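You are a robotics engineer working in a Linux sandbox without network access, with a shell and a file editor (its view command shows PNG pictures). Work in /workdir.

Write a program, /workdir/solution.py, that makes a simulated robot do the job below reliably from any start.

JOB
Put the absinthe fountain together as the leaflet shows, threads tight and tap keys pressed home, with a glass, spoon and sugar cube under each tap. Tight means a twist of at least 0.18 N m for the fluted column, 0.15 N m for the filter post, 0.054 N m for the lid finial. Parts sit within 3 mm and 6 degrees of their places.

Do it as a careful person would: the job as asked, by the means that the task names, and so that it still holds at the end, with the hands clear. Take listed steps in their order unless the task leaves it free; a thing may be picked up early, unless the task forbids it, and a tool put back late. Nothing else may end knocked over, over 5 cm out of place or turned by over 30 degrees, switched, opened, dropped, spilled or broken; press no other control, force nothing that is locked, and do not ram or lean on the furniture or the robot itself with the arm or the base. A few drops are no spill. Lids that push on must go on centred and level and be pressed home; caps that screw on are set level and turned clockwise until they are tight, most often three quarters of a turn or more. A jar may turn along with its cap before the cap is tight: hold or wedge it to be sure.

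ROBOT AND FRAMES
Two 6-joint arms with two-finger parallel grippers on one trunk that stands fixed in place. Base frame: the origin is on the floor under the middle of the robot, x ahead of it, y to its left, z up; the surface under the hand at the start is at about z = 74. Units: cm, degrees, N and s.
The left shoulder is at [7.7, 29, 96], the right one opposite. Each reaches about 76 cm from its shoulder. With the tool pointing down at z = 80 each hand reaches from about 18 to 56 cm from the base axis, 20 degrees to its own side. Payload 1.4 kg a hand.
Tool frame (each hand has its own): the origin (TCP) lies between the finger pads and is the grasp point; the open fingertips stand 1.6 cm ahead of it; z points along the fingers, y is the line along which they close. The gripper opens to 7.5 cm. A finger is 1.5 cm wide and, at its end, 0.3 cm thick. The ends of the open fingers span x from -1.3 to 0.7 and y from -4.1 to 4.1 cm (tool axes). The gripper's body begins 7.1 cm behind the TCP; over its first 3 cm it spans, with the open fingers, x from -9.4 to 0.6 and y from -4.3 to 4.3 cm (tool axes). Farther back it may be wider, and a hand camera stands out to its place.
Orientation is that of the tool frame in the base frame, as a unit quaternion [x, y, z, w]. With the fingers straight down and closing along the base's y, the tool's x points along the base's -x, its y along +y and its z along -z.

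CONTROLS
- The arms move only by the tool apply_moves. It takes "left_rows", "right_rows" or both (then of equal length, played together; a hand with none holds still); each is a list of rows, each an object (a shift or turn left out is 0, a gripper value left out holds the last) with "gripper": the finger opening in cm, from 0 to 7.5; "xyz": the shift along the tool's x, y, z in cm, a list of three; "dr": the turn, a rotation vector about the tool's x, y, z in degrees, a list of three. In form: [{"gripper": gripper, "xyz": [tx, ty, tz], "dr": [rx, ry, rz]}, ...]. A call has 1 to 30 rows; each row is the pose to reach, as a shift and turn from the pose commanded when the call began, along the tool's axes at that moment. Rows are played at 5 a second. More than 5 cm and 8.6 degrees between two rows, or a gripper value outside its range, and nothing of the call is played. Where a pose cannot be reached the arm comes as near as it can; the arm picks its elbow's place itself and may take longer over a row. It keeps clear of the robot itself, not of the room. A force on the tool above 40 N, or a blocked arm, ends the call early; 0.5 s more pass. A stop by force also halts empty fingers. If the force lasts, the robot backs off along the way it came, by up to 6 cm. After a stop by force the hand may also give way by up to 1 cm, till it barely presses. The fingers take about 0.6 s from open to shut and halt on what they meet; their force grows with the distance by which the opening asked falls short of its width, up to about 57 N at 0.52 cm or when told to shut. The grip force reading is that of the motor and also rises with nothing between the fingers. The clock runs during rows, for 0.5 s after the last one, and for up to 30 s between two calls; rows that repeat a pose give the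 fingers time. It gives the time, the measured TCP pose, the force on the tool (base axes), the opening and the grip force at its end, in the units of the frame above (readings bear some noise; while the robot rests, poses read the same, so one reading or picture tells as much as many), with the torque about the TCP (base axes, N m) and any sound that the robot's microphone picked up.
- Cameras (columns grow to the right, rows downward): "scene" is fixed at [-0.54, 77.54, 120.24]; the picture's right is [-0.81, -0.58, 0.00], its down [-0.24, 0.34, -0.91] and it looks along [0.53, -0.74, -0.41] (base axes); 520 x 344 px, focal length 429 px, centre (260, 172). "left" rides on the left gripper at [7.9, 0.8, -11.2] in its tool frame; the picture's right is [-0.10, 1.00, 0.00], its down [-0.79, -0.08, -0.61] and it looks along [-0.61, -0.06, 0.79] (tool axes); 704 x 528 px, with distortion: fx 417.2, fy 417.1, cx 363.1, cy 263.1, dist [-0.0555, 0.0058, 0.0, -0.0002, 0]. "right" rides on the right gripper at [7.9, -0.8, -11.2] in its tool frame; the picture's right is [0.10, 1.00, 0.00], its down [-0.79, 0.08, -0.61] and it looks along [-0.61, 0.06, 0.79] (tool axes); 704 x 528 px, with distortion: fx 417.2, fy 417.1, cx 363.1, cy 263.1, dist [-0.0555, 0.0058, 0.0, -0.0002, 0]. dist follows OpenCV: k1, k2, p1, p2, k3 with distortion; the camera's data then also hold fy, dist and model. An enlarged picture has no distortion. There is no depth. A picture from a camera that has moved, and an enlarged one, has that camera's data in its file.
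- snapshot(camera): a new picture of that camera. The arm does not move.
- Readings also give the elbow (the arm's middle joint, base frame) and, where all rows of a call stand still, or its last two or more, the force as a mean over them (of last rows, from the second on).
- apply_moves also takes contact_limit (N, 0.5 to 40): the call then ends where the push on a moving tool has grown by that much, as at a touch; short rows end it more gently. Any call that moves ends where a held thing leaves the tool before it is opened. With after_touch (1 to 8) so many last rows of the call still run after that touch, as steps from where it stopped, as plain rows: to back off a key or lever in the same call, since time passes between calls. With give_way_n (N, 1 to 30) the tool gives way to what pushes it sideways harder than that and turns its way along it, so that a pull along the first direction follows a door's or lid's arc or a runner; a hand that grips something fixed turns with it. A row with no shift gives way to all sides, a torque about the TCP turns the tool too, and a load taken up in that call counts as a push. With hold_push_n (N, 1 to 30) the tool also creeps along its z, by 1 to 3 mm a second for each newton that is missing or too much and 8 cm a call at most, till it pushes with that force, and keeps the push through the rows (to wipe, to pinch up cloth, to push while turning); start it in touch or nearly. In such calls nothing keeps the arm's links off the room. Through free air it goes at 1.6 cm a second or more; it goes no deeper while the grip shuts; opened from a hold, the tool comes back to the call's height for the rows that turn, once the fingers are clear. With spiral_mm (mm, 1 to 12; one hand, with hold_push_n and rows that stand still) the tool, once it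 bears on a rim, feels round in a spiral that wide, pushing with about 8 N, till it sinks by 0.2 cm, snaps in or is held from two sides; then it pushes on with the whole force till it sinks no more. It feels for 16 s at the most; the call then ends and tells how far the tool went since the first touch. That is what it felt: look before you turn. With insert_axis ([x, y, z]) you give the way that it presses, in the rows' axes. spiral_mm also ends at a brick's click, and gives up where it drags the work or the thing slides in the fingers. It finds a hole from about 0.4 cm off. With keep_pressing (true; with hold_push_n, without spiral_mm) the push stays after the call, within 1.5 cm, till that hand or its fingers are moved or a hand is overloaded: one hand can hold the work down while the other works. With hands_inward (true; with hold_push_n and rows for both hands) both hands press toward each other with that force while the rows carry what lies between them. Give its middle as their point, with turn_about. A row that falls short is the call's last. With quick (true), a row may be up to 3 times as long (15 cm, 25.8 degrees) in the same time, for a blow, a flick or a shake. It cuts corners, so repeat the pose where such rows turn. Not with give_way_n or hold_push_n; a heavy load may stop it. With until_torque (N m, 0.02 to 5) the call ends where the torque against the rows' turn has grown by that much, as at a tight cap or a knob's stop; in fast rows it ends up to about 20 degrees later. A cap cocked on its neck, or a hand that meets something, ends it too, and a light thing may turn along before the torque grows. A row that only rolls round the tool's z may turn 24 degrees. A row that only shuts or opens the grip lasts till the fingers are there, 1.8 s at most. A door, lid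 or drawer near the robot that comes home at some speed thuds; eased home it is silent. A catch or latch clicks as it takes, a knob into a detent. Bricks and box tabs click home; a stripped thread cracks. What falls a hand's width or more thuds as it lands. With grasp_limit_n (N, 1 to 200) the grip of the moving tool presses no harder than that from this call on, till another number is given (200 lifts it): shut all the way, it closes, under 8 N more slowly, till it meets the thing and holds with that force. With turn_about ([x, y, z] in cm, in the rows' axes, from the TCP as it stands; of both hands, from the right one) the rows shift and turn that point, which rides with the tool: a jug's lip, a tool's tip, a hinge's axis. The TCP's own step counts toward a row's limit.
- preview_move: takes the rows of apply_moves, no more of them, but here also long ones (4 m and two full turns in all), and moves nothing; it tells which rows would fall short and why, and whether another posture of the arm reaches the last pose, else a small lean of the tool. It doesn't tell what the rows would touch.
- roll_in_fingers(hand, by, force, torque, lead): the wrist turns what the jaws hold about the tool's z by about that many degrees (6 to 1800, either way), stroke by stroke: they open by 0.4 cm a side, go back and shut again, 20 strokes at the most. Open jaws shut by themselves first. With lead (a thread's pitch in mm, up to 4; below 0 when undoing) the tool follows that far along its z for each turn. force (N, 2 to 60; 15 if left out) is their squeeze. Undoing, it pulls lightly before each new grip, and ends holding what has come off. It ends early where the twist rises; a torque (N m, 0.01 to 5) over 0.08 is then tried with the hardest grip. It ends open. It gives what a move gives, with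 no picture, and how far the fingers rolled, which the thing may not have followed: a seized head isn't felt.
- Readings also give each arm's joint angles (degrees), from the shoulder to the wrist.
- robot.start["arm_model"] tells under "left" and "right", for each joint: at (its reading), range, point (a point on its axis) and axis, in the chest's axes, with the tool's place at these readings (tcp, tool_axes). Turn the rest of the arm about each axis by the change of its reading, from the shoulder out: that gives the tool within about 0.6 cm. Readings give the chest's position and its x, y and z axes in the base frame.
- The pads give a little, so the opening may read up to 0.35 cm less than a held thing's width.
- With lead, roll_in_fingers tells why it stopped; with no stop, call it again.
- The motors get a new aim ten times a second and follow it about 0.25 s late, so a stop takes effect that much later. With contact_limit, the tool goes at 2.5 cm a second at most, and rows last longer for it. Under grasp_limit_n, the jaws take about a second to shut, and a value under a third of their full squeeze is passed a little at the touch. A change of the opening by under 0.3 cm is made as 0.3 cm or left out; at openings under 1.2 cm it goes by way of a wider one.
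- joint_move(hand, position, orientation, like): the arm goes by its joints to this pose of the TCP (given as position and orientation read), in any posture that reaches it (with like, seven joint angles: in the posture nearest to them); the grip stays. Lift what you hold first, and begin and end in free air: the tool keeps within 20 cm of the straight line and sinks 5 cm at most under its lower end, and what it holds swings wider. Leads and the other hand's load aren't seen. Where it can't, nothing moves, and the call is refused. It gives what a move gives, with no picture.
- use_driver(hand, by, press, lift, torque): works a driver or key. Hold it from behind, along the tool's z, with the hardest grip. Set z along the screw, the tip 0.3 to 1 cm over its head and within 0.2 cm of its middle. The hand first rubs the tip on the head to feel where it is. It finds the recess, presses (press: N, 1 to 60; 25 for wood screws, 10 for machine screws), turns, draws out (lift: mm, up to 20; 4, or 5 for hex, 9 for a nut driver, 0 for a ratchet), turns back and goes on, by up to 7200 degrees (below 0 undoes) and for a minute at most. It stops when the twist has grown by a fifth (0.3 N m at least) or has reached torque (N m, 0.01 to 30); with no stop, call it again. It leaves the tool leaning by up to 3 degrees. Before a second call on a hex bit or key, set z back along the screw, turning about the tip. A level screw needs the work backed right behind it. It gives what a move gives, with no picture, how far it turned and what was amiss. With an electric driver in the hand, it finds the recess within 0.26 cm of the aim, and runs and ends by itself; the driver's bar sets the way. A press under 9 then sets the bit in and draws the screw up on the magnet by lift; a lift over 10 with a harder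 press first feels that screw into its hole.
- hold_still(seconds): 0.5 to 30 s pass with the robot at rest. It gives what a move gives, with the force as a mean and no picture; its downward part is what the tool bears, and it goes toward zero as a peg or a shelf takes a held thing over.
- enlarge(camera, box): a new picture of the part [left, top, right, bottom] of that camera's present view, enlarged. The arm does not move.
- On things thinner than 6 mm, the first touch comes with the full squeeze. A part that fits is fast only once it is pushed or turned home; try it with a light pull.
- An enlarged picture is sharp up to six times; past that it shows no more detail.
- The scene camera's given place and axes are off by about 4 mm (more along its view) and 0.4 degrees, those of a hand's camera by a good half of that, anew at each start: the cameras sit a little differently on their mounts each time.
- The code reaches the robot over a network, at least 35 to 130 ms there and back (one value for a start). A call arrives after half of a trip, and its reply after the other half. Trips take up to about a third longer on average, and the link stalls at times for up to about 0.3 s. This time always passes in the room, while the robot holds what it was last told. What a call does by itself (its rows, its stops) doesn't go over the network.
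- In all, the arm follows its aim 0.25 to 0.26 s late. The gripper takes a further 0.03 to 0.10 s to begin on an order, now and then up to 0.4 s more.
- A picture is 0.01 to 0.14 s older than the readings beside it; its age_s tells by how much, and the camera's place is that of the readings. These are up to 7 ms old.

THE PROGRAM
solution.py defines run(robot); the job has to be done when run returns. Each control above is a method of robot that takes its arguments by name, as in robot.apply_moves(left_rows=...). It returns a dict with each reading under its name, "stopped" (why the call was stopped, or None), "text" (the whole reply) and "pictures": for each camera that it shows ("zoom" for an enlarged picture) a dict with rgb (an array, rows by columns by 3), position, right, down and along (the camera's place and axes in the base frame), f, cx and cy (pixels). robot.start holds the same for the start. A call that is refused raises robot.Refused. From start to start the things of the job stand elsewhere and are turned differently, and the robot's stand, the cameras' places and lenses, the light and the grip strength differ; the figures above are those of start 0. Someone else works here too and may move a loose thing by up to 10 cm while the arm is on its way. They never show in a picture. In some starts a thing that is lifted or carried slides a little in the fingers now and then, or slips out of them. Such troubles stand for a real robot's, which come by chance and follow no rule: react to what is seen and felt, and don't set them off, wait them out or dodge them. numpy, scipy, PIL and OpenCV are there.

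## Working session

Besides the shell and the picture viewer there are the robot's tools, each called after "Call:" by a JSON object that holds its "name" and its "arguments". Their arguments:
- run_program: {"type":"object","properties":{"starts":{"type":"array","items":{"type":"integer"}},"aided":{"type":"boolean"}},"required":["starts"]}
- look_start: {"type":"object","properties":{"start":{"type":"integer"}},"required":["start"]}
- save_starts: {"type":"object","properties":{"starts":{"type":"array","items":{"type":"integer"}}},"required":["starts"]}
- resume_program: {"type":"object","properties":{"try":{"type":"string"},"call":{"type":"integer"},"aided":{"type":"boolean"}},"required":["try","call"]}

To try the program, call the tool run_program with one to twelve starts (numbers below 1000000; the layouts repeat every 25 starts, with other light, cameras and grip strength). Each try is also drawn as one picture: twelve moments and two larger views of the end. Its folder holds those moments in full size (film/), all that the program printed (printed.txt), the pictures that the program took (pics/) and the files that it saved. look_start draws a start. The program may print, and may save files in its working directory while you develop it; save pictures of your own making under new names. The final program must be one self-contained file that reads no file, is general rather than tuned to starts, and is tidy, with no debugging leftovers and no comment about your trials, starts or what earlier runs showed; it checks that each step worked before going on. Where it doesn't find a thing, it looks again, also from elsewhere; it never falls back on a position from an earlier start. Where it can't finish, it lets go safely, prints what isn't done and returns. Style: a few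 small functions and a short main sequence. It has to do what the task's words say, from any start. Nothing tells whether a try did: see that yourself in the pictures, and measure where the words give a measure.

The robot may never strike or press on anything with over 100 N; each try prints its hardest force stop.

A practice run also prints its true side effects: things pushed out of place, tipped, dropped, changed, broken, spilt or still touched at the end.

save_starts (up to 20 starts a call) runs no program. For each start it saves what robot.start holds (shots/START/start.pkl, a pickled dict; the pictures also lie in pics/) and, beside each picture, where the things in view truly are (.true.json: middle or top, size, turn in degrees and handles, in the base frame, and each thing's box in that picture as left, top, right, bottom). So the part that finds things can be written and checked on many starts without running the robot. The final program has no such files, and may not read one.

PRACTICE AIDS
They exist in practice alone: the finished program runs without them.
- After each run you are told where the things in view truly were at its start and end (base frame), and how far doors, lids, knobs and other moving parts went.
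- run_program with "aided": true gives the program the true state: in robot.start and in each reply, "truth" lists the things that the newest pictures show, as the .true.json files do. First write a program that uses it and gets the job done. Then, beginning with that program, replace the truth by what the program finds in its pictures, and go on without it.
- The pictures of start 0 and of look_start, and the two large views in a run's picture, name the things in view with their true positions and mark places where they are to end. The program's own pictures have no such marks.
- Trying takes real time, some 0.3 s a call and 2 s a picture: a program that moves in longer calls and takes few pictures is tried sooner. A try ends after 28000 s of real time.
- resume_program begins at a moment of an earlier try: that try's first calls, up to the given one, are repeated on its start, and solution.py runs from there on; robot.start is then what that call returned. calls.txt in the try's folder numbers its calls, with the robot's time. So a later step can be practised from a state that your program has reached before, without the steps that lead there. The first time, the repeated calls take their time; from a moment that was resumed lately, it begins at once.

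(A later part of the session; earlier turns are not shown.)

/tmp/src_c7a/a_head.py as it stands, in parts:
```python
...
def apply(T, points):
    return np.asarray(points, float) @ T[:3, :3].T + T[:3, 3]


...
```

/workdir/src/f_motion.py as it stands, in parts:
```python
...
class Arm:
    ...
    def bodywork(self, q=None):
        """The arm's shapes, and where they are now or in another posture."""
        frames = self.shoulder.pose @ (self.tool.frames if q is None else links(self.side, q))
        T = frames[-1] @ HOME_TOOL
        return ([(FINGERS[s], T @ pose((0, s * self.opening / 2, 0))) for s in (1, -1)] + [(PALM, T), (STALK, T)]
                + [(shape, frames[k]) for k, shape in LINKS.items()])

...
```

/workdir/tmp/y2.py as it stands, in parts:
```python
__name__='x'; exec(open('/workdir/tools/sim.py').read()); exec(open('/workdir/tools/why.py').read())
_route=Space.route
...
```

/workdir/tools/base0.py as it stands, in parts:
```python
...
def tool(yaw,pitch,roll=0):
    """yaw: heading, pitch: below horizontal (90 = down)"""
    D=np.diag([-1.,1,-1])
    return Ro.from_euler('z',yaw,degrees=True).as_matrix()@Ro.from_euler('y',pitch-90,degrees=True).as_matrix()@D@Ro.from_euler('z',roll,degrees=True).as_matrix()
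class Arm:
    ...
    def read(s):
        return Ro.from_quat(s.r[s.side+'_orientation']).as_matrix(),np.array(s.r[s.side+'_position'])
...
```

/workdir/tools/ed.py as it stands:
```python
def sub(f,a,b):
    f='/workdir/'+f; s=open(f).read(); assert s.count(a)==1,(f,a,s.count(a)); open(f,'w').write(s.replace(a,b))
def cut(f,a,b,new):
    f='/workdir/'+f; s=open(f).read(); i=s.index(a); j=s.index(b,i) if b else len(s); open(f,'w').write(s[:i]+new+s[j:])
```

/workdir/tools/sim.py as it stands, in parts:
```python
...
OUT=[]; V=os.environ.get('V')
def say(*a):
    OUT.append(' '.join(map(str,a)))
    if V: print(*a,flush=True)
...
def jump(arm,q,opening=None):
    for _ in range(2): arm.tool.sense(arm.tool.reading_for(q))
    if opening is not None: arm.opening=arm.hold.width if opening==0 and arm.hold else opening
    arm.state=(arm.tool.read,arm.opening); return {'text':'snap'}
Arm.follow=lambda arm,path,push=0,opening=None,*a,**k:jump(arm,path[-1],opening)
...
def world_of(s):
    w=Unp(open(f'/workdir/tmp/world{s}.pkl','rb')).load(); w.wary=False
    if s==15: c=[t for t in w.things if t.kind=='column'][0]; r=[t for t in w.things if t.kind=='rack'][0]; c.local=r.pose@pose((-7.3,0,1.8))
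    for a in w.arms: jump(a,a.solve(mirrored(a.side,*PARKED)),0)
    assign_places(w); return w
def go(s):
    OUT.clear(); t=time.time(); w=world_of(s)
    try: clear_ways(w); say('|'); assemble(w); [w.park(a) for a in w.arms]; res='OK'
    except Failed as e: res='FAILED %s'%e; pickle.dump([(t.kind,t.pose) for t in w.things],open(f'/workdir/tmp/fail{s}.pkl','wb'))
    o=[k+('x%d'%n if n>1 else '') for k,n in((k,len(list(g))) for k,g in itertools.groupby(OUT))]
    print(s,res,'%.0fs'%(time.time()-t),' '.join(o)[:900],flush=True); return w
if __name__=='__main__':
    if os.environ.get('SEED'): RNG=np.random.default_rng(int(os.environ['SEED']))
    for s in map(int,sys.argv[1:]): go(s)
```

```bash
cd /workdir; export OMP_NUM_THREADS=1 OPENBLAS_NUM_THREADS=1; python3 - <<'E'
exec(open('/workdir/tools/ed.py').read())
sub('tools/sim.py',"""    arm.state=(arm.tool.read,arm.opening); return""","""    A,B=(np.concatenate([apply(T,s.cloud) for s,T in a.bodywork()]) for a in arm.world.arms); d=cKDTree(A).query(B,distance_upper_bound=3)[0].min()
    if d<1.5 and hasattr(arm.world,'tag'): say('ARMS %.1f'%d,arm.name,arm.world.tag,'/'.join(f.name for f in traceback.extract_stack()[-7:-2]),';')
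    arm.state=(arm.tool.read,arm.opening); return""")
sub('tools/sim.py',"    t=time.time(); w=world_of(s)" if 0 else "OUT.clear(); t=time.time(); w=world_of(s)","global RNG; RNG=np.random.default_rng(int(os.environ.get('SEED',0))); OUT.clear(); t=time.time(); w=world_of(s)")
sub('tools/sim.py',"    if os.environ.get('SEED'): RNG=np.random.default_rng(int(os.environ['SEED']))\n","")
E
python3 tools/sim.py 3; cat tmp/p1.txt | tail -n +3
```

```text
3 OK 58s | post:l26/-4> key:lG/-5> key:l-25/-3> spoo:r84/-2> ARMS 1.0 left spoo:r84/-2> mount/carry/carry/watch/travel ; !! spoo:r84/-2> found no free way pick/reach_for/travel/route ; spoo:r62/-2> !! spoo:r62/-2> found no free way pick/reach_for/travel/route ; spoo:r62/-1> suga:r40/-3
8 FAILED gave up on the key 7s !!  found no way to move the key next_move ;x16
9 OK 61s suga:r42/-2> | post:r-18/-5> post:l22/-2> key:lG/-4> glas:r26/-3> sauc:r40/-3>
```

```bash
cd /workdir && wc -l src/*.py && cat tmp/p1.txt | tail -20
```

```text
   119 src/a_head.py
   216 src/b_shapes.py
   104 src/c_arm.py
   133 src/d_filter.py
   125 src/e_vision.py
   275 src/f_motion.py
   165 src/g_world.py
   322 src/h_find.py
   244 src/k_plan.py
   265 src/m_hands.py
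   151 src/r_job.py
  2119 total
6 OK 109s cros:r52/-7> | post:r-0/-4> post:r22/-2> fini:lG/-4> key:lG/-5> !! key:l18/-1 found no free way press_home/reach_for/travel/route ;x5 spoo:r77/-3> spoo:r84/-2> suga:r66/-5>
7 OK 61s | post:l22/-2> fini:rG/-4> key:rG/-4> spoo:r58/-3
8 FAILED gave up on the key 7s !!  found no way to move the key next_move ;x16
9 OK 61s suga:r42/-2> | post:r-18/-5> post:l22/-2> key:lG/-4> glas:r26/-3> sauc:r40/-3>
19 OK 76s post:r22/-3> | fini:rG/-4> key:rG/-5> key:l-10/-4> spoo:r77/-2>
```

```bash
cd /workdir && cat src/a_head.py src/b_shapes.py src/c_arm.py
```

```text
"""Puts the absinthe fountain together.

Every part has a small solid model. The models' edges are fitted to the camera pictures, and one
Kalman filter holds the places of the parts together with the errors of the arms and cameras.
Lengths are in cm, angles in degrees, forces in N; poses are 4 x 4 matrices.
"""
import collections
import contextlib
import itertools

import cv2
import numpy as np
from scipy.spatial import ConvexHull, cKDTree
from scipy.spatial.transform import Rotation

cv2.setNumThreads(1)
RNG = np.random.default_rng(0)
TABLE = 74.0
UP = np.array([0.0, 0.0, 1.0])


class Failed(Exception):
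    """A step did not work out."""


class Lost(Failed):
    """A thing is not where it was believed to be."""

    def __init__(self, thing, message):
        super().__init__(message)
        self.thing = thing


class Resisted(Failed):
    """A turn met the twist that it was to stop at."""


# ---------------------------------------------------------------- poses

def norm(v):
    return float(np.linalg.norm(v))


def unit(v):
    return v / np.maximum(np.linalg.norm(v, axis=-1, keepdims=True), 1e-9)


def pose(p=(0, 0, 0), turn=(0, 0, 0)):
    """The pose at p, turned by a rotation vector."""
    T = np.eye(4)
    T[:3, :3] = cv2.Rodrigues(np.radians(np.asarray(turn, float)))[0]
    T[:3, 3] = p
    return T


def spin(angle):
    return pose(turn=(0, 0, angle))


def rise(height):
    return pose((0, 0, height))


def inv(T):
    out = np.eye(4)
    out[:3, :3] = T[:3, :3].T
    out[:3, 3] = -T[:3, :3].T @ T[:3, 3]
    return out


def apply(T, points):
    return np.asarray(points, float) @ T[:3, :3].T + T[:3, 3]


def moved(T, p):
    """T with its origin at p."""
    out = T.copy()
    out[:3, 3] = p
    return out


def turn_of(T):
    return Rotation.from_matrix(T[:3, :3]).as_rotvec(degrees=True)


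def twist(x):
    """The pose for a small turn x[:3] and shift x[3:]."""
    return pose(x[3:], x[:3])


def untwist(T):
    return np.r_[turn_of(T), T[:3, 3]]


def adjoint(T):
    """Carries a twist from T's own axes to its parent's."""
    R, (x, y, z) = T[:3, :3], T[:3, 3]
    A = np.zeros((6, 6))
    A[:3, :3] = A[3:, 3:] = R
    A[3:, :3] = np.radians([[0, -z, y], [z, 0, -x], [-y, x, 0]]) @ R
    return A


def heading(v):
    return np.degrees(np.arctan2(v[1], v[0]))


def wrap(angle, period=360):
    return (angle + period / 2) % period - period / 2


def lean(T):
    """How far T's z is from upright."""
    return np.degrees(np.arccos(np.clip(T[2, 2], -1, 1)))


def aimed(p, yaw, pitch, roll=0):
    """The tool at p, heading along yaw and pointing pitch below the horizon."""
    return pose(p, (0, 0, yaw)) @ pose(turn=(0, 90 + pitch, 0)) @ spin(roll)


# ---------------------------------------------------------------- solid models

def along(a, b, step):
    """Points spread over the line from a to b."""
    n = max(1, int(round(norm(np.subtract(b, a)) / step)))
    return np.asarray(a, float) + np.outer((np.arange(n) + 0.5) / n, np.subtract(b, a))


def circle(r, z=0.0, x=0.0, y=0.0, n=40):
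    a = np.linspace(0, 2 * np.pi, n + 1)
    return np.c_[x + r * np.cos(a), y + r * np.sin(a), np.full(n + 1, z)]


class Lathe:
    """A turned solid. Its outline (r, z) runs from the bottom outward, up and back in."""

    def __init__(self, outline, at=None, step=0.2):
        self.at, self.step = np.eye(4) if at is None else at, step
        self.outline = rz = np.array(outline, float)
        run = np.diff(rz, axis=0)
        self.normals = unit(np.c_[run[:, 1], -run[:, 0]])
        faces = np.r_[self.normals[:1], self.normals, self.normals[-1:]]
        rings = []
        for (r, z), a, b in zip(rz, faces, faces[1:]):
            if r > 0.1:
                out = circle(1, n=int(np.clip(6.3 * r / step, 14, 80)))[:-1]
                rings.append(np.c_[out * r + z * UP, np.cross(UP, out), out * a[0] + a[1] * UP,
                                   out * b[0] + b[1] * UP, np.full(len(out), a @ b < 0.8)])
        self.creases = np.concatenate(rings)
        sides = [(along(a, b, step), n, unit(b - a)) for a, b, n in zip(rz, rz[1:], self.normals) if abs(n[0]) > 0.3]
        self.sides = np.concatenate([np.c_[p, np.tile(np.r_[n, t], (len(p), 1))] for p, n, t in sides])

    def limbs(self, eye):
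        """Where the round sides turn away from the eye: points, directions, normals."""
        r, z, nr, nz, tr, tz = self.sides.T
        c = (nr * r - nz * (eye[2] - z)) / (nr * (norm(eye[:2]) + 1e-6))
        out = []
        for sign in (1, -1):
            a = np.arctan2(eye[1], eye[0]) + sign * np.arccos(np.clip(c, -1, 1))
            x, y = np.cos(a), np.sin(a)
            out.append(np.c_[r * x, r * y, z, tr * x, tr * y, tz, nr * x, nr * y, nz][abs(c) < 1])
        return np.concatenate(out)

    def hides(self, points, eye):
        d = eye - points
        (r0, z0), (r1, z1) = self.outline[:-1].T, self.outline[1:].T
        px, py, pz, dx, dy, dz = np.c_[points, d].T[:, :, None]
        dz1 = np.where(abs(z1 - z0) < 1e-4, 1e-4, z1 - z0)
        u0, du = (pz - z0) / dz1, dz / dz1
        ra, rb = r0 + (r1 - r0) * u0, (r1 - r0) * du
        a, b, c = dx * dx + dy * dy - rb * rb, px * dx + py * dy - ra * rb, px * px + py * py - ra * ra
        root = b * b - a * c
        t = (-b + np.sqrt(abs(root)) * np.array([1, -1])[:, None, None]) / (a + 1e-12)
        return ((root > 0) & (t > 0) & (t < 1) & (abs(u0 + t * du - 0.5) <= 0.5)).any((0, 2))

    def surface(self, step):
        rz = np.concatenate([along(a, b, step) for a, b in zip(self.outline, self.outline[1:])] + [self.outline])
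        return np.concatenate([circle(r, z, n=int(6.3 * r / step) + 4) for r, z in rz])


class Hull:
    """A convex solid round some corners. Without `sharp`, only its outline shows."""

    def __init__(self, corners, step=0.2, sharp=True):
        self.at, self.hull = np.eye(4), ConvexHull(np.array(corners, float))
        self.planes = np.unique(self.hull.equations.round(6), axis=0)
        creases = []
        for i, face in enumerate(self.hull.simplices):
            for k, j in enumerate(self.hull.neighbors[i]):
                n, m = self.hull.equations[[i, j], :3]
                if j > i and n @ m < 0.9999:
                    a, b = self.hull.points[np.delete(face, k)]
                    p = along(a, b, step)
                    creases.append(np.c_[p, np.tile(np.r_[unit(b - a), n, m, sharp and n @ m < 0.6], (len(p), 1))])
        self.creases = np.concatenate(creases)

    def limbs(self, eye):
        return np.zeros((0, 9))

    def gap(self, points):
        """About how far the points lie outside."""
        return (points @ self.planes[:, :3].T + self.planes[:, 3]).max(-1)

    def hides(self, points, eye):
        here, there = (x @ self.planes[:, :3].T + self.planes[:, 3] for x in (points, eye))
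        t = here / (here - there + 1e-12)
        enter, leave = np.where(here > there, t, 0).max(1), np.where(here < there, t, 1).min(1)
        return (np.maximum(enter, 0) < np.minimum(leave, 1))

    def surface(self, step):
        out = []
        for a, b, c in self.hull.points[self.hull.simplices]:
            n = int(max(norm(a - b), norm(a - c), norm(b - c)) / step) + 1
            u, v = np.mgrid[:n + 1, :n + 1].reshape(2, -1) / n
            out.append((a + np.outer(u, b - a) + np.outer(v, c - a))[u + v < 1.001])
        return np.concatenate(out)


class Mark:
    """A line drawn on a face that looks along normal."""

    def __init__(self, line, normal=UP, step=0.2):
        self.at, line = np.eye(4), np.array(line, float)
        runs = [(along(a, b, step), unit(b - a)) for a, b in zip(line, line[1:])]
        self.creases = np.concatenate([np.c_[p, np.tile(np.r_[t, normal, normal, 1], (len(p), 1))] for p, t in runs])

    def limbs(self, eye):
        return np.zeros((0, 9))

    def hides(self, points, eye):
        return np.zeros(len(points), bool)

    def surface(self, step):
        return self.creases[:, :3]


def box(x, y, z, step=0.2, sharp=True):
    return Hull(list(itertools.product(x, y, z)), step, sharp)


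def thinned(points, step):
    return points[np.unique((points / step).round(), axis=0, return_index=True)[1]]


class Shape:
    """Several solids that make up one thing. Pieces in `bulk` take up room but show no edges."""

    def __init__(self, *pieces, bulk=(), clear=False, step=0.5):
        self.pieces, self.solids, self.clear = pieces, pieces + tuple(bulk), clear
        self.round = len(self.solids) == 1 and isinstance(self.solids[0], Lathe)
        self.cloud = thinned(np.concatenate([apply(s.at, s.surface(step)) for s in self.solids]), step * 0.8)
        self.middle = (self.cloud.min(0) + self.cloud.max(0)) / 2
        self.radius = np.linalg.norm(self.cloud - self.middle, axis=1).max()

    def hides(self, points, eye):
        """Which points it hides from the eye (both in its own axes)."""
        hidden = np.zeros(len(points), bool)
        rays = unit(points - eye)
        near = np.linalg.norm(np.cross(self.middle - eye, rays), axis=1) < self.radius + 0.3
        if near.any() and not self.clear:
            for s in self.solids:
                hidden[near] |= s.hides(apply(inv(s.at), points[near]), apply(inv(s.at), eye))
        return hidden

    def edges(self, eye):
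        """The edge points that the eye sees, and the edges' directions there."""
        out = []
        for s in self.pieces:
            local, c = apply(inv(s.at), eye), s.creases
            a, b = (((local - c[:, :3]) * c[:, k:k + 3]).sum(1) > 0 for k in (6, 9))
            keep = (a != b) | ((c[:, 12] > 0) & (a | self.clear))
            e = np.r_[np.c_[c[:, :6], unit(c[:, 6:9] + c[:, 9:12])][keep], s.limbs(local)]
            out.append(np.c_[apply(s.at, e[:, :3]), e[:, 3:6] @ s.at[:3, :3].T, e[:, 6:] @ s.at[:3, :3].T])
        e = np.concatenate(out)
        e = e[~self.hides(e[:, :3] + 0.04 * e[:, 6:], eye)]
        return e[:, :3], e[:, 3:6]


def spoon_shape():
    half = [(-4.6, 0), (-3.15, 1.12), (-0.4, 1.65), (0.4, 1.65), (3.15, 1.12), (4.2, 0.45), (9.5, 0.67), (10.15, 0.2)]
    rim = [(x, y, 0.2) for x, y in half] + [(x, -y, 0.2) for x, y in half[::-1]]
    slots = [Mark([(s * x + d, -w, 0.2), (s * x + d, w, 0.2)], step=0.4)
             for x, w in ((0.5, 1.0), (1.5, 0.9), (2.4, 0.6)) for s in (1, -1) for d in (0.1, -0.1)]
    blade = Hull([(x, s * y, z) for x, y in half[:6] for s in (1, -1) for z in (0, 0.15)])
    return Shape(Mark(rim), *slots, bulk=[blade, box((4.2, 10), (-0.45, 0.45), (0, 0.15))])


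def crosspiece_shape():
    tap = [(0, 0.1), (0.25, 0.1), (0.3, 1.0), (0.87, 1.3), (0.87, 3), (0.43, 3), (0.43, 1.6), (0, 1.6)]
    hub = [(0.46, 0), (1.7, 0), (1.7, 2.88), (1.58, 3), (0.46, 3), (0.46, 0)]
    arms = [Lathe([(0.35, 1.8), (0.35, 9.1)], pose((0, 0, 2.2), (0, 90 * s, 0)), 0.35) for s in (1, -1)]
    return Shape(Lathe(hub), Lathe(tap, pose((10, 0, 0))), Lathe(tap, pose((-10, 0, 0))), *arms)


def key_shape():
    paddle = [np.multiply(signs, (1.15, 0.3, 0.75) - 0.13 * inward) + 2.25 * UP
              for signs in itertools.product((1, -1), repeat=3) for inward in 1 - np.eye(3)]
    return Shape(Lathe([(0, 0), (0.27, 0), (0.4, 0.22), (0.4, 1.2), (0.7, 1.2), (0.7, 1.5), (0, 1.5)], step=0.12),
                 Hull(paddle, 0.12, sharp=False), step=0.4)


SHAPES = {
    "plinth": Shape(box((-15, 15), (-5.5, 5.5), (0, 1.6), 0.5), Mark(circle(3, 1.6, 10), step=0.5),
                    Mark(circle(3, 1.6, -10), step=0.5), Lathe([(0.39, 1.6), (0.39, 4.9), (0.3, 5), (0, 5)]), step=0.8),
    "foot": Shape(Lathe([(0.46, 0), (2.9, 0), (2.9, 0.3), (2, 0.5), (1.3, 1.1), (1.3, 2.2), (0.46, 2.2), (0.46, 0)])),
    "column": Shape(Lathe([(0, 0), (1.4, 0), (1.4, 0.6), (1.15, 0.93), (1.15, 10.2), (1.4, 10.2), (1.4, 10.8), (0.39, 10.8),
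                           (0.39, 17.45), (0.28, 17.6), (0, 17.6)], step=0.25)),
    "knop": Shape(Lathe([(0.46, 0), (1.2, 0), (1.5, 0.17), (1.6, 0.45), (1.6, 1.1), (1.5, 1.38), (1.15, 1.56), (0.46, 1.6),
                         (0.46, 0)])),
    "crosspiece": crosspiece_shape(),
    "gasket": Shape(Lathe([(0.46, 0), (1.8, 0), (1.8, 0.5), (0.46, 0.5), (0.46, 0)])),
    "stand": Shape(Lathe([(0, 0), (1.5, 0), (1.5, 0.5), (0.8, 0.5), (0.8, 1.4), (0.35, 1.4), (0.35, 2.2), (0, 2.2)])),
    "bowl": Shape(Lathe([(2.4, 0), (3.5, 0.45), (4.25, 1.3), (4.95, 4), (4.9, 4.8), (4.5, 8.2), (4.5, 9), (4.2, 9), (4.2, 8.9)],
                        step=0.35), clear=True),
    "post": Shape(Lathe([(0.44, 1), (0.44, 0), (1.2, 0), (1.2, 0.4), (0.85, 0.6), (0.85, 5.9), (1.3, 6.1), (1.3, 7.59),
                         (1.19, 7.7), (0, 7.7)])),
    "lid": Shape(Lathe([(0, 0), (4.05, 0), (4.05, 0.6), (4.65, 0.6), (4.65, 0.75), (3.2, 1.55), (0.9, 2.2), (0.9, 3.4),
                        (0.3, 3.4), (0.3, 4.3), (0.2, 4.4), (0, 4.4)], step=0.25)),
    "finial": Shape(Lathe([(0.35, 1), (0.35, 0), (1, 0), (1.11, 0.1), (1.11, 1.1), (0.66, 1.36), (0.76, 1.6), (0.87, 1.92),
                           (0.79, 2.3), (0.55, 2.7), (0, 3.2)], step=0.12)),
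    "key": key_shape(),
    "saucer": Shape(Lathe([(0, 0), (2.9, 0), (2.9, 1.4), (2.65, 1.4), (2.65, 0.3), (0, 0.3)], step=0.3)),
    "glass": Shape(Lathe([(2.42, 0), (2.42, 0.15), (0.95, 0.5), (0.72, 0.65), (0.6, 0.9), (0.6, 1.9), (0.75, 2.2), (1.15, 2.62),
                          (1.55, 3.15), (1.64, 3.5), (1.56, 4.05), (1.36, 4.55), (1.37, 4.75), (2.4, 6.3), (3.06, 10.5),
                          (2.93, 10.5), (2.93, 10.4)], step=0.3), clear=True),
    "spoon": spoon_shape(),
    "sugar": Shape(box((-0.8, 0.8), (-0.8, 0.8), (0, 1.5), 0.12)),
    "rack": Shape(box((-9.5, 9.5), (-2.5, 2.5), (0, 1.8), 0.4), Mark(circle(0.46, 1.8, 3.5, n=14)),
                  Mark(circle(0.46, 1.8, 7.5, n=14)),
                  bulk=[Lathe([(0.35, 1.8), (0.35, 2.8), (0, 2.8)], pose((x, 0, 0))) for x in (-2.2, -7.3)], step=0.7),
    "rest": Shape(box((-4.75, 4.75), (-4.75, 4.75), (0, 0.6), 0.4),
                  *[box((x - 0.38, x + 0.38), (-4.75, 4.75), (0.6, 1.5), 0.4) for x in (-3.15, 3.15)], step=0.7),
    "leaflet": Shape(Hull([(x, y, z) for x, z in ((0, 0), (14.85, 25.7), (15.3, 25.5), (15.3, 0)) for y in (-21, 21)], 1), step=1.2),
}


# ---------------------------------------------------------------- the arms' geometry
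# side is 1 for the left arm and -1 for the right; poses here are relative to the shoulder.

LIMITS = np.array([[-85, 85], [-86, 116], [24, 173], [-86, 86], [18, 162], [-116, 116]], float)
HOME_ANGLES = np.array([0, 0, 90, 90, 90, 0], float)
JOINT_POINTS = np.array([[0, 0, 0], [2, 0, 0], [2, 0, 26.4], [26.5, 0, 32.4], [26.5, 0, 25], [26.5, 0, 20]])
HOME_TOOL = pose((22.1, 0, 8.37), (0, 180, 0))
LINK_WEIGHTS = [(1, (2, 0, 13), 12), (2, (14, 0, 31), 10), (3, (27, 0, 27), 4.5), (4, (26.5, 0, 22), 4), (5, (26, 0, 16), 7)]


def joint_axes(side):
    return np.array([[0, 0, -side], [0, 1, 0], [0, 1, 0], [0, 1, 0], [side, 0, 0], [0, 0, side]], float)


def links(side, q):
    """How each link lies, as a motion from the home posture."""
    T, out = np.eye(4), []
    for point, axis, angle in zip(JOINT_POINTS, joint_axes(side), q - HOME_ANGLES):
        step = pose(turn=axis * angle)
        step[:3, 3] = point - step[:3, :3] @ point
        T = T @ step
        out.append(T)
    return np.array(out)


def forward(side, q):
    return links(side, q)[-1] @ HOME_TOOL


def joint_lines(side, frames):
    """A point on each joint's axis, and that axis."""
    return (np.einsum("nij,nj->ni", frames[:, :3, :3], JOINT_POINTS) + frames[:, :3, 3],
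            np.einsum("nij,nj->ni", frames[:, :3, :3], joint_axes(side)))


def levers(side, q, point=(0, 0, 0)):
    """How a point in tool axes moves per radian of each joint; also each joint's torque per force there."""
    frames = links(side, q)
    points, axes = joint_lines(side, frames)
    return np.cross(axes, apply(frames[-1] @ HOME_TOOL, point) - points)


def gravity_torques(side, q):
    frames, torques = links(side, q), np.zeros(6)
    points, axes = joint_lines(side, frames)
    for link, centre, weight in LINK_WEIGHTS:
        torques[:link + 1] -= weight * np.cross(axes, apply(frames[link], centre) - points)[:link + 1, 2] / 100
    return torques


def inverse(side, T):
    """The joint angles for tool poses; not numbers beyond the arm's length."""
    x, y, z, p = np.moveaxis(T[..., :3, :], (-1, -2), (0, 1))
    wrist = p - 4.4 * x - 16.63 * z
    h = np.arctan2(wrist[1], wrist[0])
    c, s = np.cos(h), np.sin(h)
    dip = (np.arctan2(c * z[0] + s * z[1], z[2]) + 1) % (2 * np.pi) - 1
    u, v = np.hypot(*wrist[:2]) - 2 - 7.4 * np.sin(dip), wrist[2] - 7.4 * np.cos(dip)
    upper, fore = 26.4, np.hypot(24.5, 6)
    bend = (u * u + v * v - upper ** 2 - fore ** 2) / (2 * upper * fore)
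    bend = np.arccos(np.where(abs(bend) < 1, bend, np.nan))
    q2 = np.arctan2(u, v) - np.arctan2(fore * np.sin(bend), upper + fore * np.cos(bend))
    q3 = bend + np.arctan2(6, 24.5)
    x0 = np.array([c * np.cos(dip), s * np.cos(dip), -np.sin(dip)])
    q5 = np.pi / 2 + side * np.arcsin(np.clip(c * z[1] - s * z[0], -1, 1))
    return np.degrees(np.stack([-side * h, q2, q3, dip - q2 - q3, q5, side * np.arctan2((y * x0).sum(0), (x * x0).sum(0))], -1))


def finger_hulls(sign):
    """One finger in tool axes, with its pad at y = 0."""
    tip = [(0.75, 0, 1.6), (0.75, 0.15, 1.6), (-0.3, 0, 1.6), (-0.3, 0.15, 1.6)]
    waist = [(0.75, 0, -1.3), (0.75, 0.62, -1.3), (-2.9, 0, -1.3), (-2.7, 0.5, -1.3)]
    knee = [(0.75, 0.05, -3.5), (0.75, 1.6, -3.5), (-4.9, 0.05, -3.5), (-4.7, 1.3, -3.5)]
    root = [(0.8, 0.2, -7), (0.8, 2.35, -7), (0.8, 2.35, -5.3), (-9.3, 0.2, -5.4), (-9.3, 2.35, -5.6), (-9.3, 2.35, -7),
            (-9.3, 0.2, -7)]
    return [Hull(np.array(a + b) * (1, sign, 1), 2) for a, b in ((tip, waist), (waist, knee), (knee, root))]


def rod(a, b, r):
    """A six-sided bar from a to b."""
    a, b = np.array(a, float), np.array(b, float)
    u = unit(np.cross(b - a, (0.1, 1, 0.2)))
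    ring = circle(r * 1.08, n=6)[:-1, :2] @ [u, unit(np.cross(b - a, u))]
    return Hull(np.r_[a + ring, b + ring], 5)


def balls(hull, step, radius):
    """Points over a hull's surface, each with the room that it needs."""
    points = thinned(hull.surface(step / 2), step)
    return np.c_[np.r_[points, hull.hull.points], np.full(len(points) + len(hull.hull.points), radius)]


FINGERS = {s: Shape(bulk=finger_hulls(s), step=2) for s in (1, -1)}
PALM = Shape(bulk=[box((-9.4, 1), (-4.3, 4.3), (-10.5, -6.2), 5), rod((-4.4, 0, -10), (-4.4, 0, -20), 2.9)], step=2)
STALK = Shape(bulk=[rod((-1.5, 0, -12), (8, 0, -12), 0.7),
                    Hull([(8.7 + x, y, -11.9 + z) for x, z in ((1.7, 0), (0, 1.7), (-1.7, 0), (0, -1.7)) for y in (-2, 2)], 5)],
              step=2)
LINKS = {1: Shape(bulk=[rod((2, 0, -8), (2, 0, 28), 4.5)], step=4), 2: Shape(bulk=[rod((0, 0, 29), (28, 0, 32.4), 4)], step=4),
         3: Shape(bulk=[rod((26.5, 0, 34), (26.5, 0, 25), 3.6), rod((29, 0, 25), (36.3, 0, 25), 3.2)], step=3)}
FINGER_BALLS = np.concatenate([balls(h, *x) for h, x in zip(FINGERS[1].solids, ((0.45, 0), (0.7, 0.1), (1.4, 0.4)))])
PALM_BALLS = np.concatenate([balls(h, 1.6, 0.5) for h in PALM.solids + STALK.solids])
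LINK_BALLS = {k: np.concatenate([balls(h, 2.2, 0.8) for h in LINKS[k].solids]) for k in (2, 3)}
```

```bash
cd /workdir && cat src/d_filter.py src/e_vision.py
```

```text
# ---------------------------------------------------------------- what the robot believes

class Filter:
    """The joint uncertainty of all estimates. Each member owns some numbers and corrects itself."""

    def __init__(self):
        self.members, self.cov = [], np.zeros((0, 0))

    def add(self, member, spread):
        n = len(self.cov)
        member.slots = np.arange(n, n + len(spread))
        self.members.append(member)
        self.cov = np.pad(self.cov, (0, len(spread)))
        self.reset(member.slots, spread)

    def reset(self, slots, spread):
        """Forgets what was known of some numbers; spread holds deviations or a covariance."""
        self.cov[slots, :] = self.cov[:, slots] = 0
        self.cov[np.ix_(slots, slots)] = np.diag(np.square(spread)) if np.ndim(spread) == 1 else spread

    def loosen(self, slots, spread):
        self.cov[slots, slots] += np.square(spread)

    def relative(self, body, base):
        """body's pose in base's axes, and how its twist depends on the filter's numbers."""
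        T, H = body.pose, np.zeros((6, len(self.cov)))
        for member, sign in ((body, 1), (base, -1)):
            while member is not None:
                H[:, member.slots] += sign * member.jacobian()
                member = member.parent
        return (T if base is None else inv(base.pose) @ T), adjoint(inv(T)) @ H

    def update(self, H, weight, pull):
        """Takes in a measurement of H's twist, given as an information matrix and vector."""
        PH = self.cov @ H.T
        gain = PH @ np.linalg.inv(np.eye(len(H)) + weight @ H @ PH)
        self.cov -= gain @ weight @ PH.T
        self.cov = (self.cov + self.cov.T) / 2
        step = gain @ pull
        for member in self.members:
            member.correct(step[member.slots])


class Body:
    """A part or a camera, at a pose relative to what carries it."""

    def __init__(self, belief, kind, local, spread, parent=None):
        self.belief, self.kind, self.shape = belief, kind, SHAPES.get(kind)
        self.local, self.parent, self.steps, self.mishaps = local, parent, 0, 0
        belief.add(self, spread)

    @property
    def pose(self):
        return self.local if self.parent is None else self.parent.pose @ self.local

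    @property
    def position(self):
        return self.pose[:3, 3]

    def jacobian(self):
        return adjoint(self.pose)

    def correct(self, step):
        self.local = self.local @ twist(step)

    def doubt(self, spread):
        """The covariance of its twist for turns round its middle and shifts, given in its parent's axes."""
        A = adjoint(pose(self.shape.middle) @ moved(inv(self.local), 0))
        if self.shape.round:
            A[2] = 0
        return A @ np.diag(np.square(spread)) @ A.T

    def put(self, parent, local, spread):
        """From now on it rides on parent, about there."""
        self.parent, self.local = parent, local
        self.belief.reset(self.slots, self.doubt(spread))

    def loosen(self, spread):
        self.belief.cov[np.ix_(self.slots, self.slots)] += self.doubt(spread)

    def hand_over(self, parent):
        """From now on it rides on parent, where it is believed to be."""
        self.local, H = self.belief.relative(self, parent)
        self.parent, F = parent, np.eye(len(self.belief.cov))
        F[self.slots] = H
        self.belief.cov = F @ self.belief.cov @ F.T


class Joints:
    """An arm's true posture, and so its tool's pose: the readings plus fixed offsets, sag and play."""

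    OFFSETS = np.array([0.6, 0.5, 0.5, 3.5, 3.5, 3.5])
    PLAY = np.array([0.06, 0.04, 0.04, 0.07, 0.1, 0.1])
    SAG = np.array([0, 0.045, 0.035, 0.28, 0.6, 0.5])
    BACKLASH = np.array([0.1, 0, 0, 0, 0, 0])

    def __init__(self, belief, side, shoulder):
        self.belief, self.side, self.parent = belief, side, shoulder
        self.offsets, self.play, self.lag, self.read = np.zeros(6), np.zeros(6), np.zeros(6), HOME_ANGLES
        belief.add(self, np.r_[self.OFFSETS, self.PLAY])

    def sense(self, read, torques=0):
        """Takes new readings. The play of a joint is forgotten as far as it has moved."""
        kept, slots = np.exp(-abs(read - self.read) / 4), self.slots[6:]
        self.belief.cov[slots, :] *= kept[:, None]
        self.belief.cov[:, slots] *= kept
        self.belief.loosen(slots, self.PLAY * np.sqrt(1 - kept ** 2))
        self.lag = np.clip(self.lag + self.read - read, -self.BACKLASH, self.BACKLASH)
        self.read, self.play, self.torques = read, self.play * kept, torques
        self.sag = self.sag_at(read)
        self.correct(np.zeros(12))

    def sag_at(self, q):
        return self.SAG * (gravity_torques(self.side, q) + self.torques)

    def correct(self, step):
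        self.offsets, self.play = self.offsets + step[:6], self.play + step[6:]
        self.angles = self.read + self.offsets + self.sag + self.play + self.lag
        self.frames = links(self.side, self.angles)

    def reading_for(self, q):
        """What the joints will read when they truly stand at q."""
        return q - self.offsets - self.sag_at(q) - self.play * np.exp(-abs(q - self.angles) / 4) - self.lag

    @property
    def pose(self):
        return self.parent.pose @ self.frames[-1] @ HOME_TOOL

    def jacobian(self):
        points, axes = joint_lines(self.side, self.frames)
        return adjoint(self.parent.pose) @ np.tile(np.r_[axes.T, np.radians(np.cross(points, axes)).T], 2)


# ---------------------------------------------------------------- fitting models to pictures

class Picture:
    """A picture with its lens; camera is the body that took it."""

    def __init__(self, data, camera):
        self.rgb, self.camera, self.f = data["rgb"], camera, data["f"]
        self.centre, self.warp = np.array([data["cx"], data["cy"]]) - 0.5, data.get("dist", (0, 0))[:2]
        self.size, self.slopes = np.array(self.rgb.shape[1::-1]), None

    def project(self, points):
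        """Pixels of points given in the camera's axes."""
        xy = points[..., :2] / np.maximum(points[..., 2:], 0.01)
        r2 = np.minimum((xy * xy).sum(-1, keepdims=True), 2)
        return xy * (1 + self.warp[0] * r2 + self.warp[1] * r2 * r2) * self.f + self.centre

    def rays(self, pixels):
        seen = xy = (np.asarray(pixels, float) - self.centre) / self.f
        for _ in range(5):
            r2 = (xy * xy).sum(-1, keepdims=True)
            xy = seen / (1 + self.warp[0] * r2 + self.warp[1] * r2 * r2)
        return np.concatenate([xy, np.ones_like(xy[..., :1])], -1)

    def inside(self, pixels, margin=3):
        return ((pixels > margin) & (pixels < self.size - 1 - margin)).all(-1)

    def find_slopes(self, image=None, blur=0.9):
        image = np.log(self.rgb + np.float32(25)) if image is None else image
        image = cv2.GaussianBlur(image, (0, 0), blur)
        self.slopes = [cv2.Sobel(image, cv2.CV_32F, *d) for d in ((1, 0), (0, 1))]
        self.grain = 0.02 + 2 * np.median(np.hypot(*[s[::4, ::4] for s in self.slopes]))

    def edge_strength(self, pixels, normals, offsets):
        """For each pixel and offset along its normal: how clear an edge runs across, from 0 to 1."""
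        if self.slopes is None:
            self.find_slopes()
        across, lengthwise = 0, 0
        nx, ny = normals.astype(np.float32).T[:, :, None, None]
        for shift in (-1.5, 0, 1.5):
            at = ((pixels + shift * normals[:, ::-1] * (1, -1))[:, None] + normals[:, None] * offsets[:, None])
            gx, gy = (np.atleast_3d(cv2.remap(s, at.astype(np.float32), None, cv2.INTER_LINEAR)) for s in self.slopes)
            across, lengthwise = across + gx * nx + gy * ny, lengthwise + gy * nx - gx * ny
        across, lengthwise = (np.sqrt((x * x).mean(-1)) / 3 for x in (across, lengthwise))
        return np.maximum(across - lengthwise, 0) / (across + self.grain), across


def visible_edges(picture, shape, T, blockers):
    """The shape's edges at T (camera axes): pixels, normals, and how a twist moves them across."""
    points, runs = shape.edges(inv(T)[:3, 3])
    seen = apply(T, points)
    keep = picture.inside(picture.project(seen)) & (seen[:, 2] > 3)
    for other, there in blockers:
        back = inv(there)
        keep[keep] = ~other.hides(apply(back, seen[keep]), back[:3, 3])
    points, runs, seen = points[keep], runs[keep], seen[keep]
    pixels = picture.project(seen)
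    slopes = np.stack([picture.project(seen + 0.01 * axis) - pixels for axis in T[:3, :3].T], -1) / 0.01
    normals = unit(np.einsum("nij,nj->ni", slopes, runs))[:, ::-1] * (1, -1)
    shifts = np.einsum("ni,nij->nj", normals, slopes)
    return pixels, normals, np.c_[np.radians(np.cross(points, shifts)), shifts]


def best_twist(table, offsets, J, start, cov):
    """Searches the likely twists for the one that lays most model edges on picture edges."""
    values, vectors = np.linalg.eigh(cov)
    root = vectors * np.sqrt(np.maximum(values, 1e-12))
    rows, pitch = np.arange(len(J)), offsets[1] - offsets[0]
    best = np.linalg.solve(root, start)[None]
    reach = np.sqrt(((J @ root) ** 2).sum(1).mean())
    for width, count in ((1.2, 700), (0.45, 300), (0.2, 200), (0.08, 150)):
        soft = cv2.GaussianBlur(table, (0, 1), max(0.6, 0.15 * width * reach / pitch))
        tries = np.r_[best, best[RNG.integers(len(best), size=count)] + width * RNG.normal(size=(count, 6))]
        columns = np.clip(((tries @ root.T - start) @ J.T - offsets[0]) / pitch + 0.5, 0, len(offsets) - 1)
        gain = (soft[rows, columns.astype(int)].mean(1) - soft.mean()) * np.exp(-0.02 * (tries ** 2).sum(1))
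        best = tries[np.argsort(-gain)[:4]]
    return root @ best[0]


class Fit:
    """Fits a shape that is expected at T (camera axes), with covariance cov of its twist."""

    def __init__(self, picture, shape, T, cov, blockers=(), rounds=3):
        self.pose, self.twist, self.score, self.count = T, np.zeros(6), 0.0, 0
        depth = max(apply(T, shape.middle)[2], 5)
        tight = max(0.6, 0.018 * picture.f / depth)
        prior = np.linalg.inv(cov + 1e-8 * np.eye(6))
        for step in range(rounds):
            pixels, normals, J = visible_edges(picture, shape, self.pose, blockers)
            self.count = len(J)
            if self.count < 12:
                self.count = self.score = 0
                return
            doubt = np.sqrt(((J @ cov) * J).sum(1).mean())
            reach = 5 * tight + min(110, 3.5 * doubt * (1, 0.15, 0)[min(step, 2)])
            offsets = np.linspace(-reach, reach, 2 * int(min(reach / 0.7, 45)) + 1)
            table, raw = picture.edge_strength(pixels, normals, offsets)
            start = self.twist
            if step < 2 and doubt > tight * (1, 6)[step]:
                self.twist = best_twist(table, offsets, J, start, cov if step == 0 else cov * 0.03 + np.outer(start, start))
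            self.settle(table, raw, offsets, J, start, prior, tight)
            self.pose = T @ twist(self.twist)
        floor = np.diag(np.square([0.25, 0.25, 0.25, 0, 0, 0]))
        sight = unit(inv(self.pose)[:3, 3] - shape.middle)
        floor[3:, 3:] = (0.012 + 0.15 * depth / picture.f) ** 2 * np.eye(3) + (0.008 * depth) ** 2 * np.outer(sight, sight)
        floor = adjoint(pose(shape.middle)) @ floor @ adjoint(pose(shape.middle)).T
        damping = np.linalg.inv(np.eye(6) + self.weight @ floor)
        self.weight, self.pull = damping @ self.weight, damping @ self.pull

    def settle(self, table, raw, offsets, J, start, prior, tight):
        """Draws the model's edges to the nearest clear ridges of the table."""
        left, mid, right = raw[:, :-2], raw[:, 1:-1], raw[:, 2:]
        pitch = offsets[1] - offsets[0]
        ridges = offsets[1:-1] + pitch * np.clip((left - right) / (2 * (left + right - 2 * mid) - 1e-9), -0.5, 0.5)
        clear = table[:, 1:-1] ** 2 * ((mid > left) & (mid >= right))
        for width in max(tight, pitch * 0.6) * np.array([2.5, 1.8, 1.3, 1, 1, 1]):
            share = clear * np.exp(-0.5 * ((ridges - (J @ (self.twist - start))[:, None]) / width) ** 2)
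            total = share.sum(1)
            goal = (share * ridges).sum(1) / (total + 1e-9) + J @ start
            trust = total / (total + 0.12)
            weighted = J.T * trust * min(1, 40 / len(J)) / tight ** 2
            self.weight, self.pull = weighted @ J, weighted @ goal
            self.twist = np.linalg.solve(self.weight + prior, self.pull)
        self.score = float(trust.mean())
```

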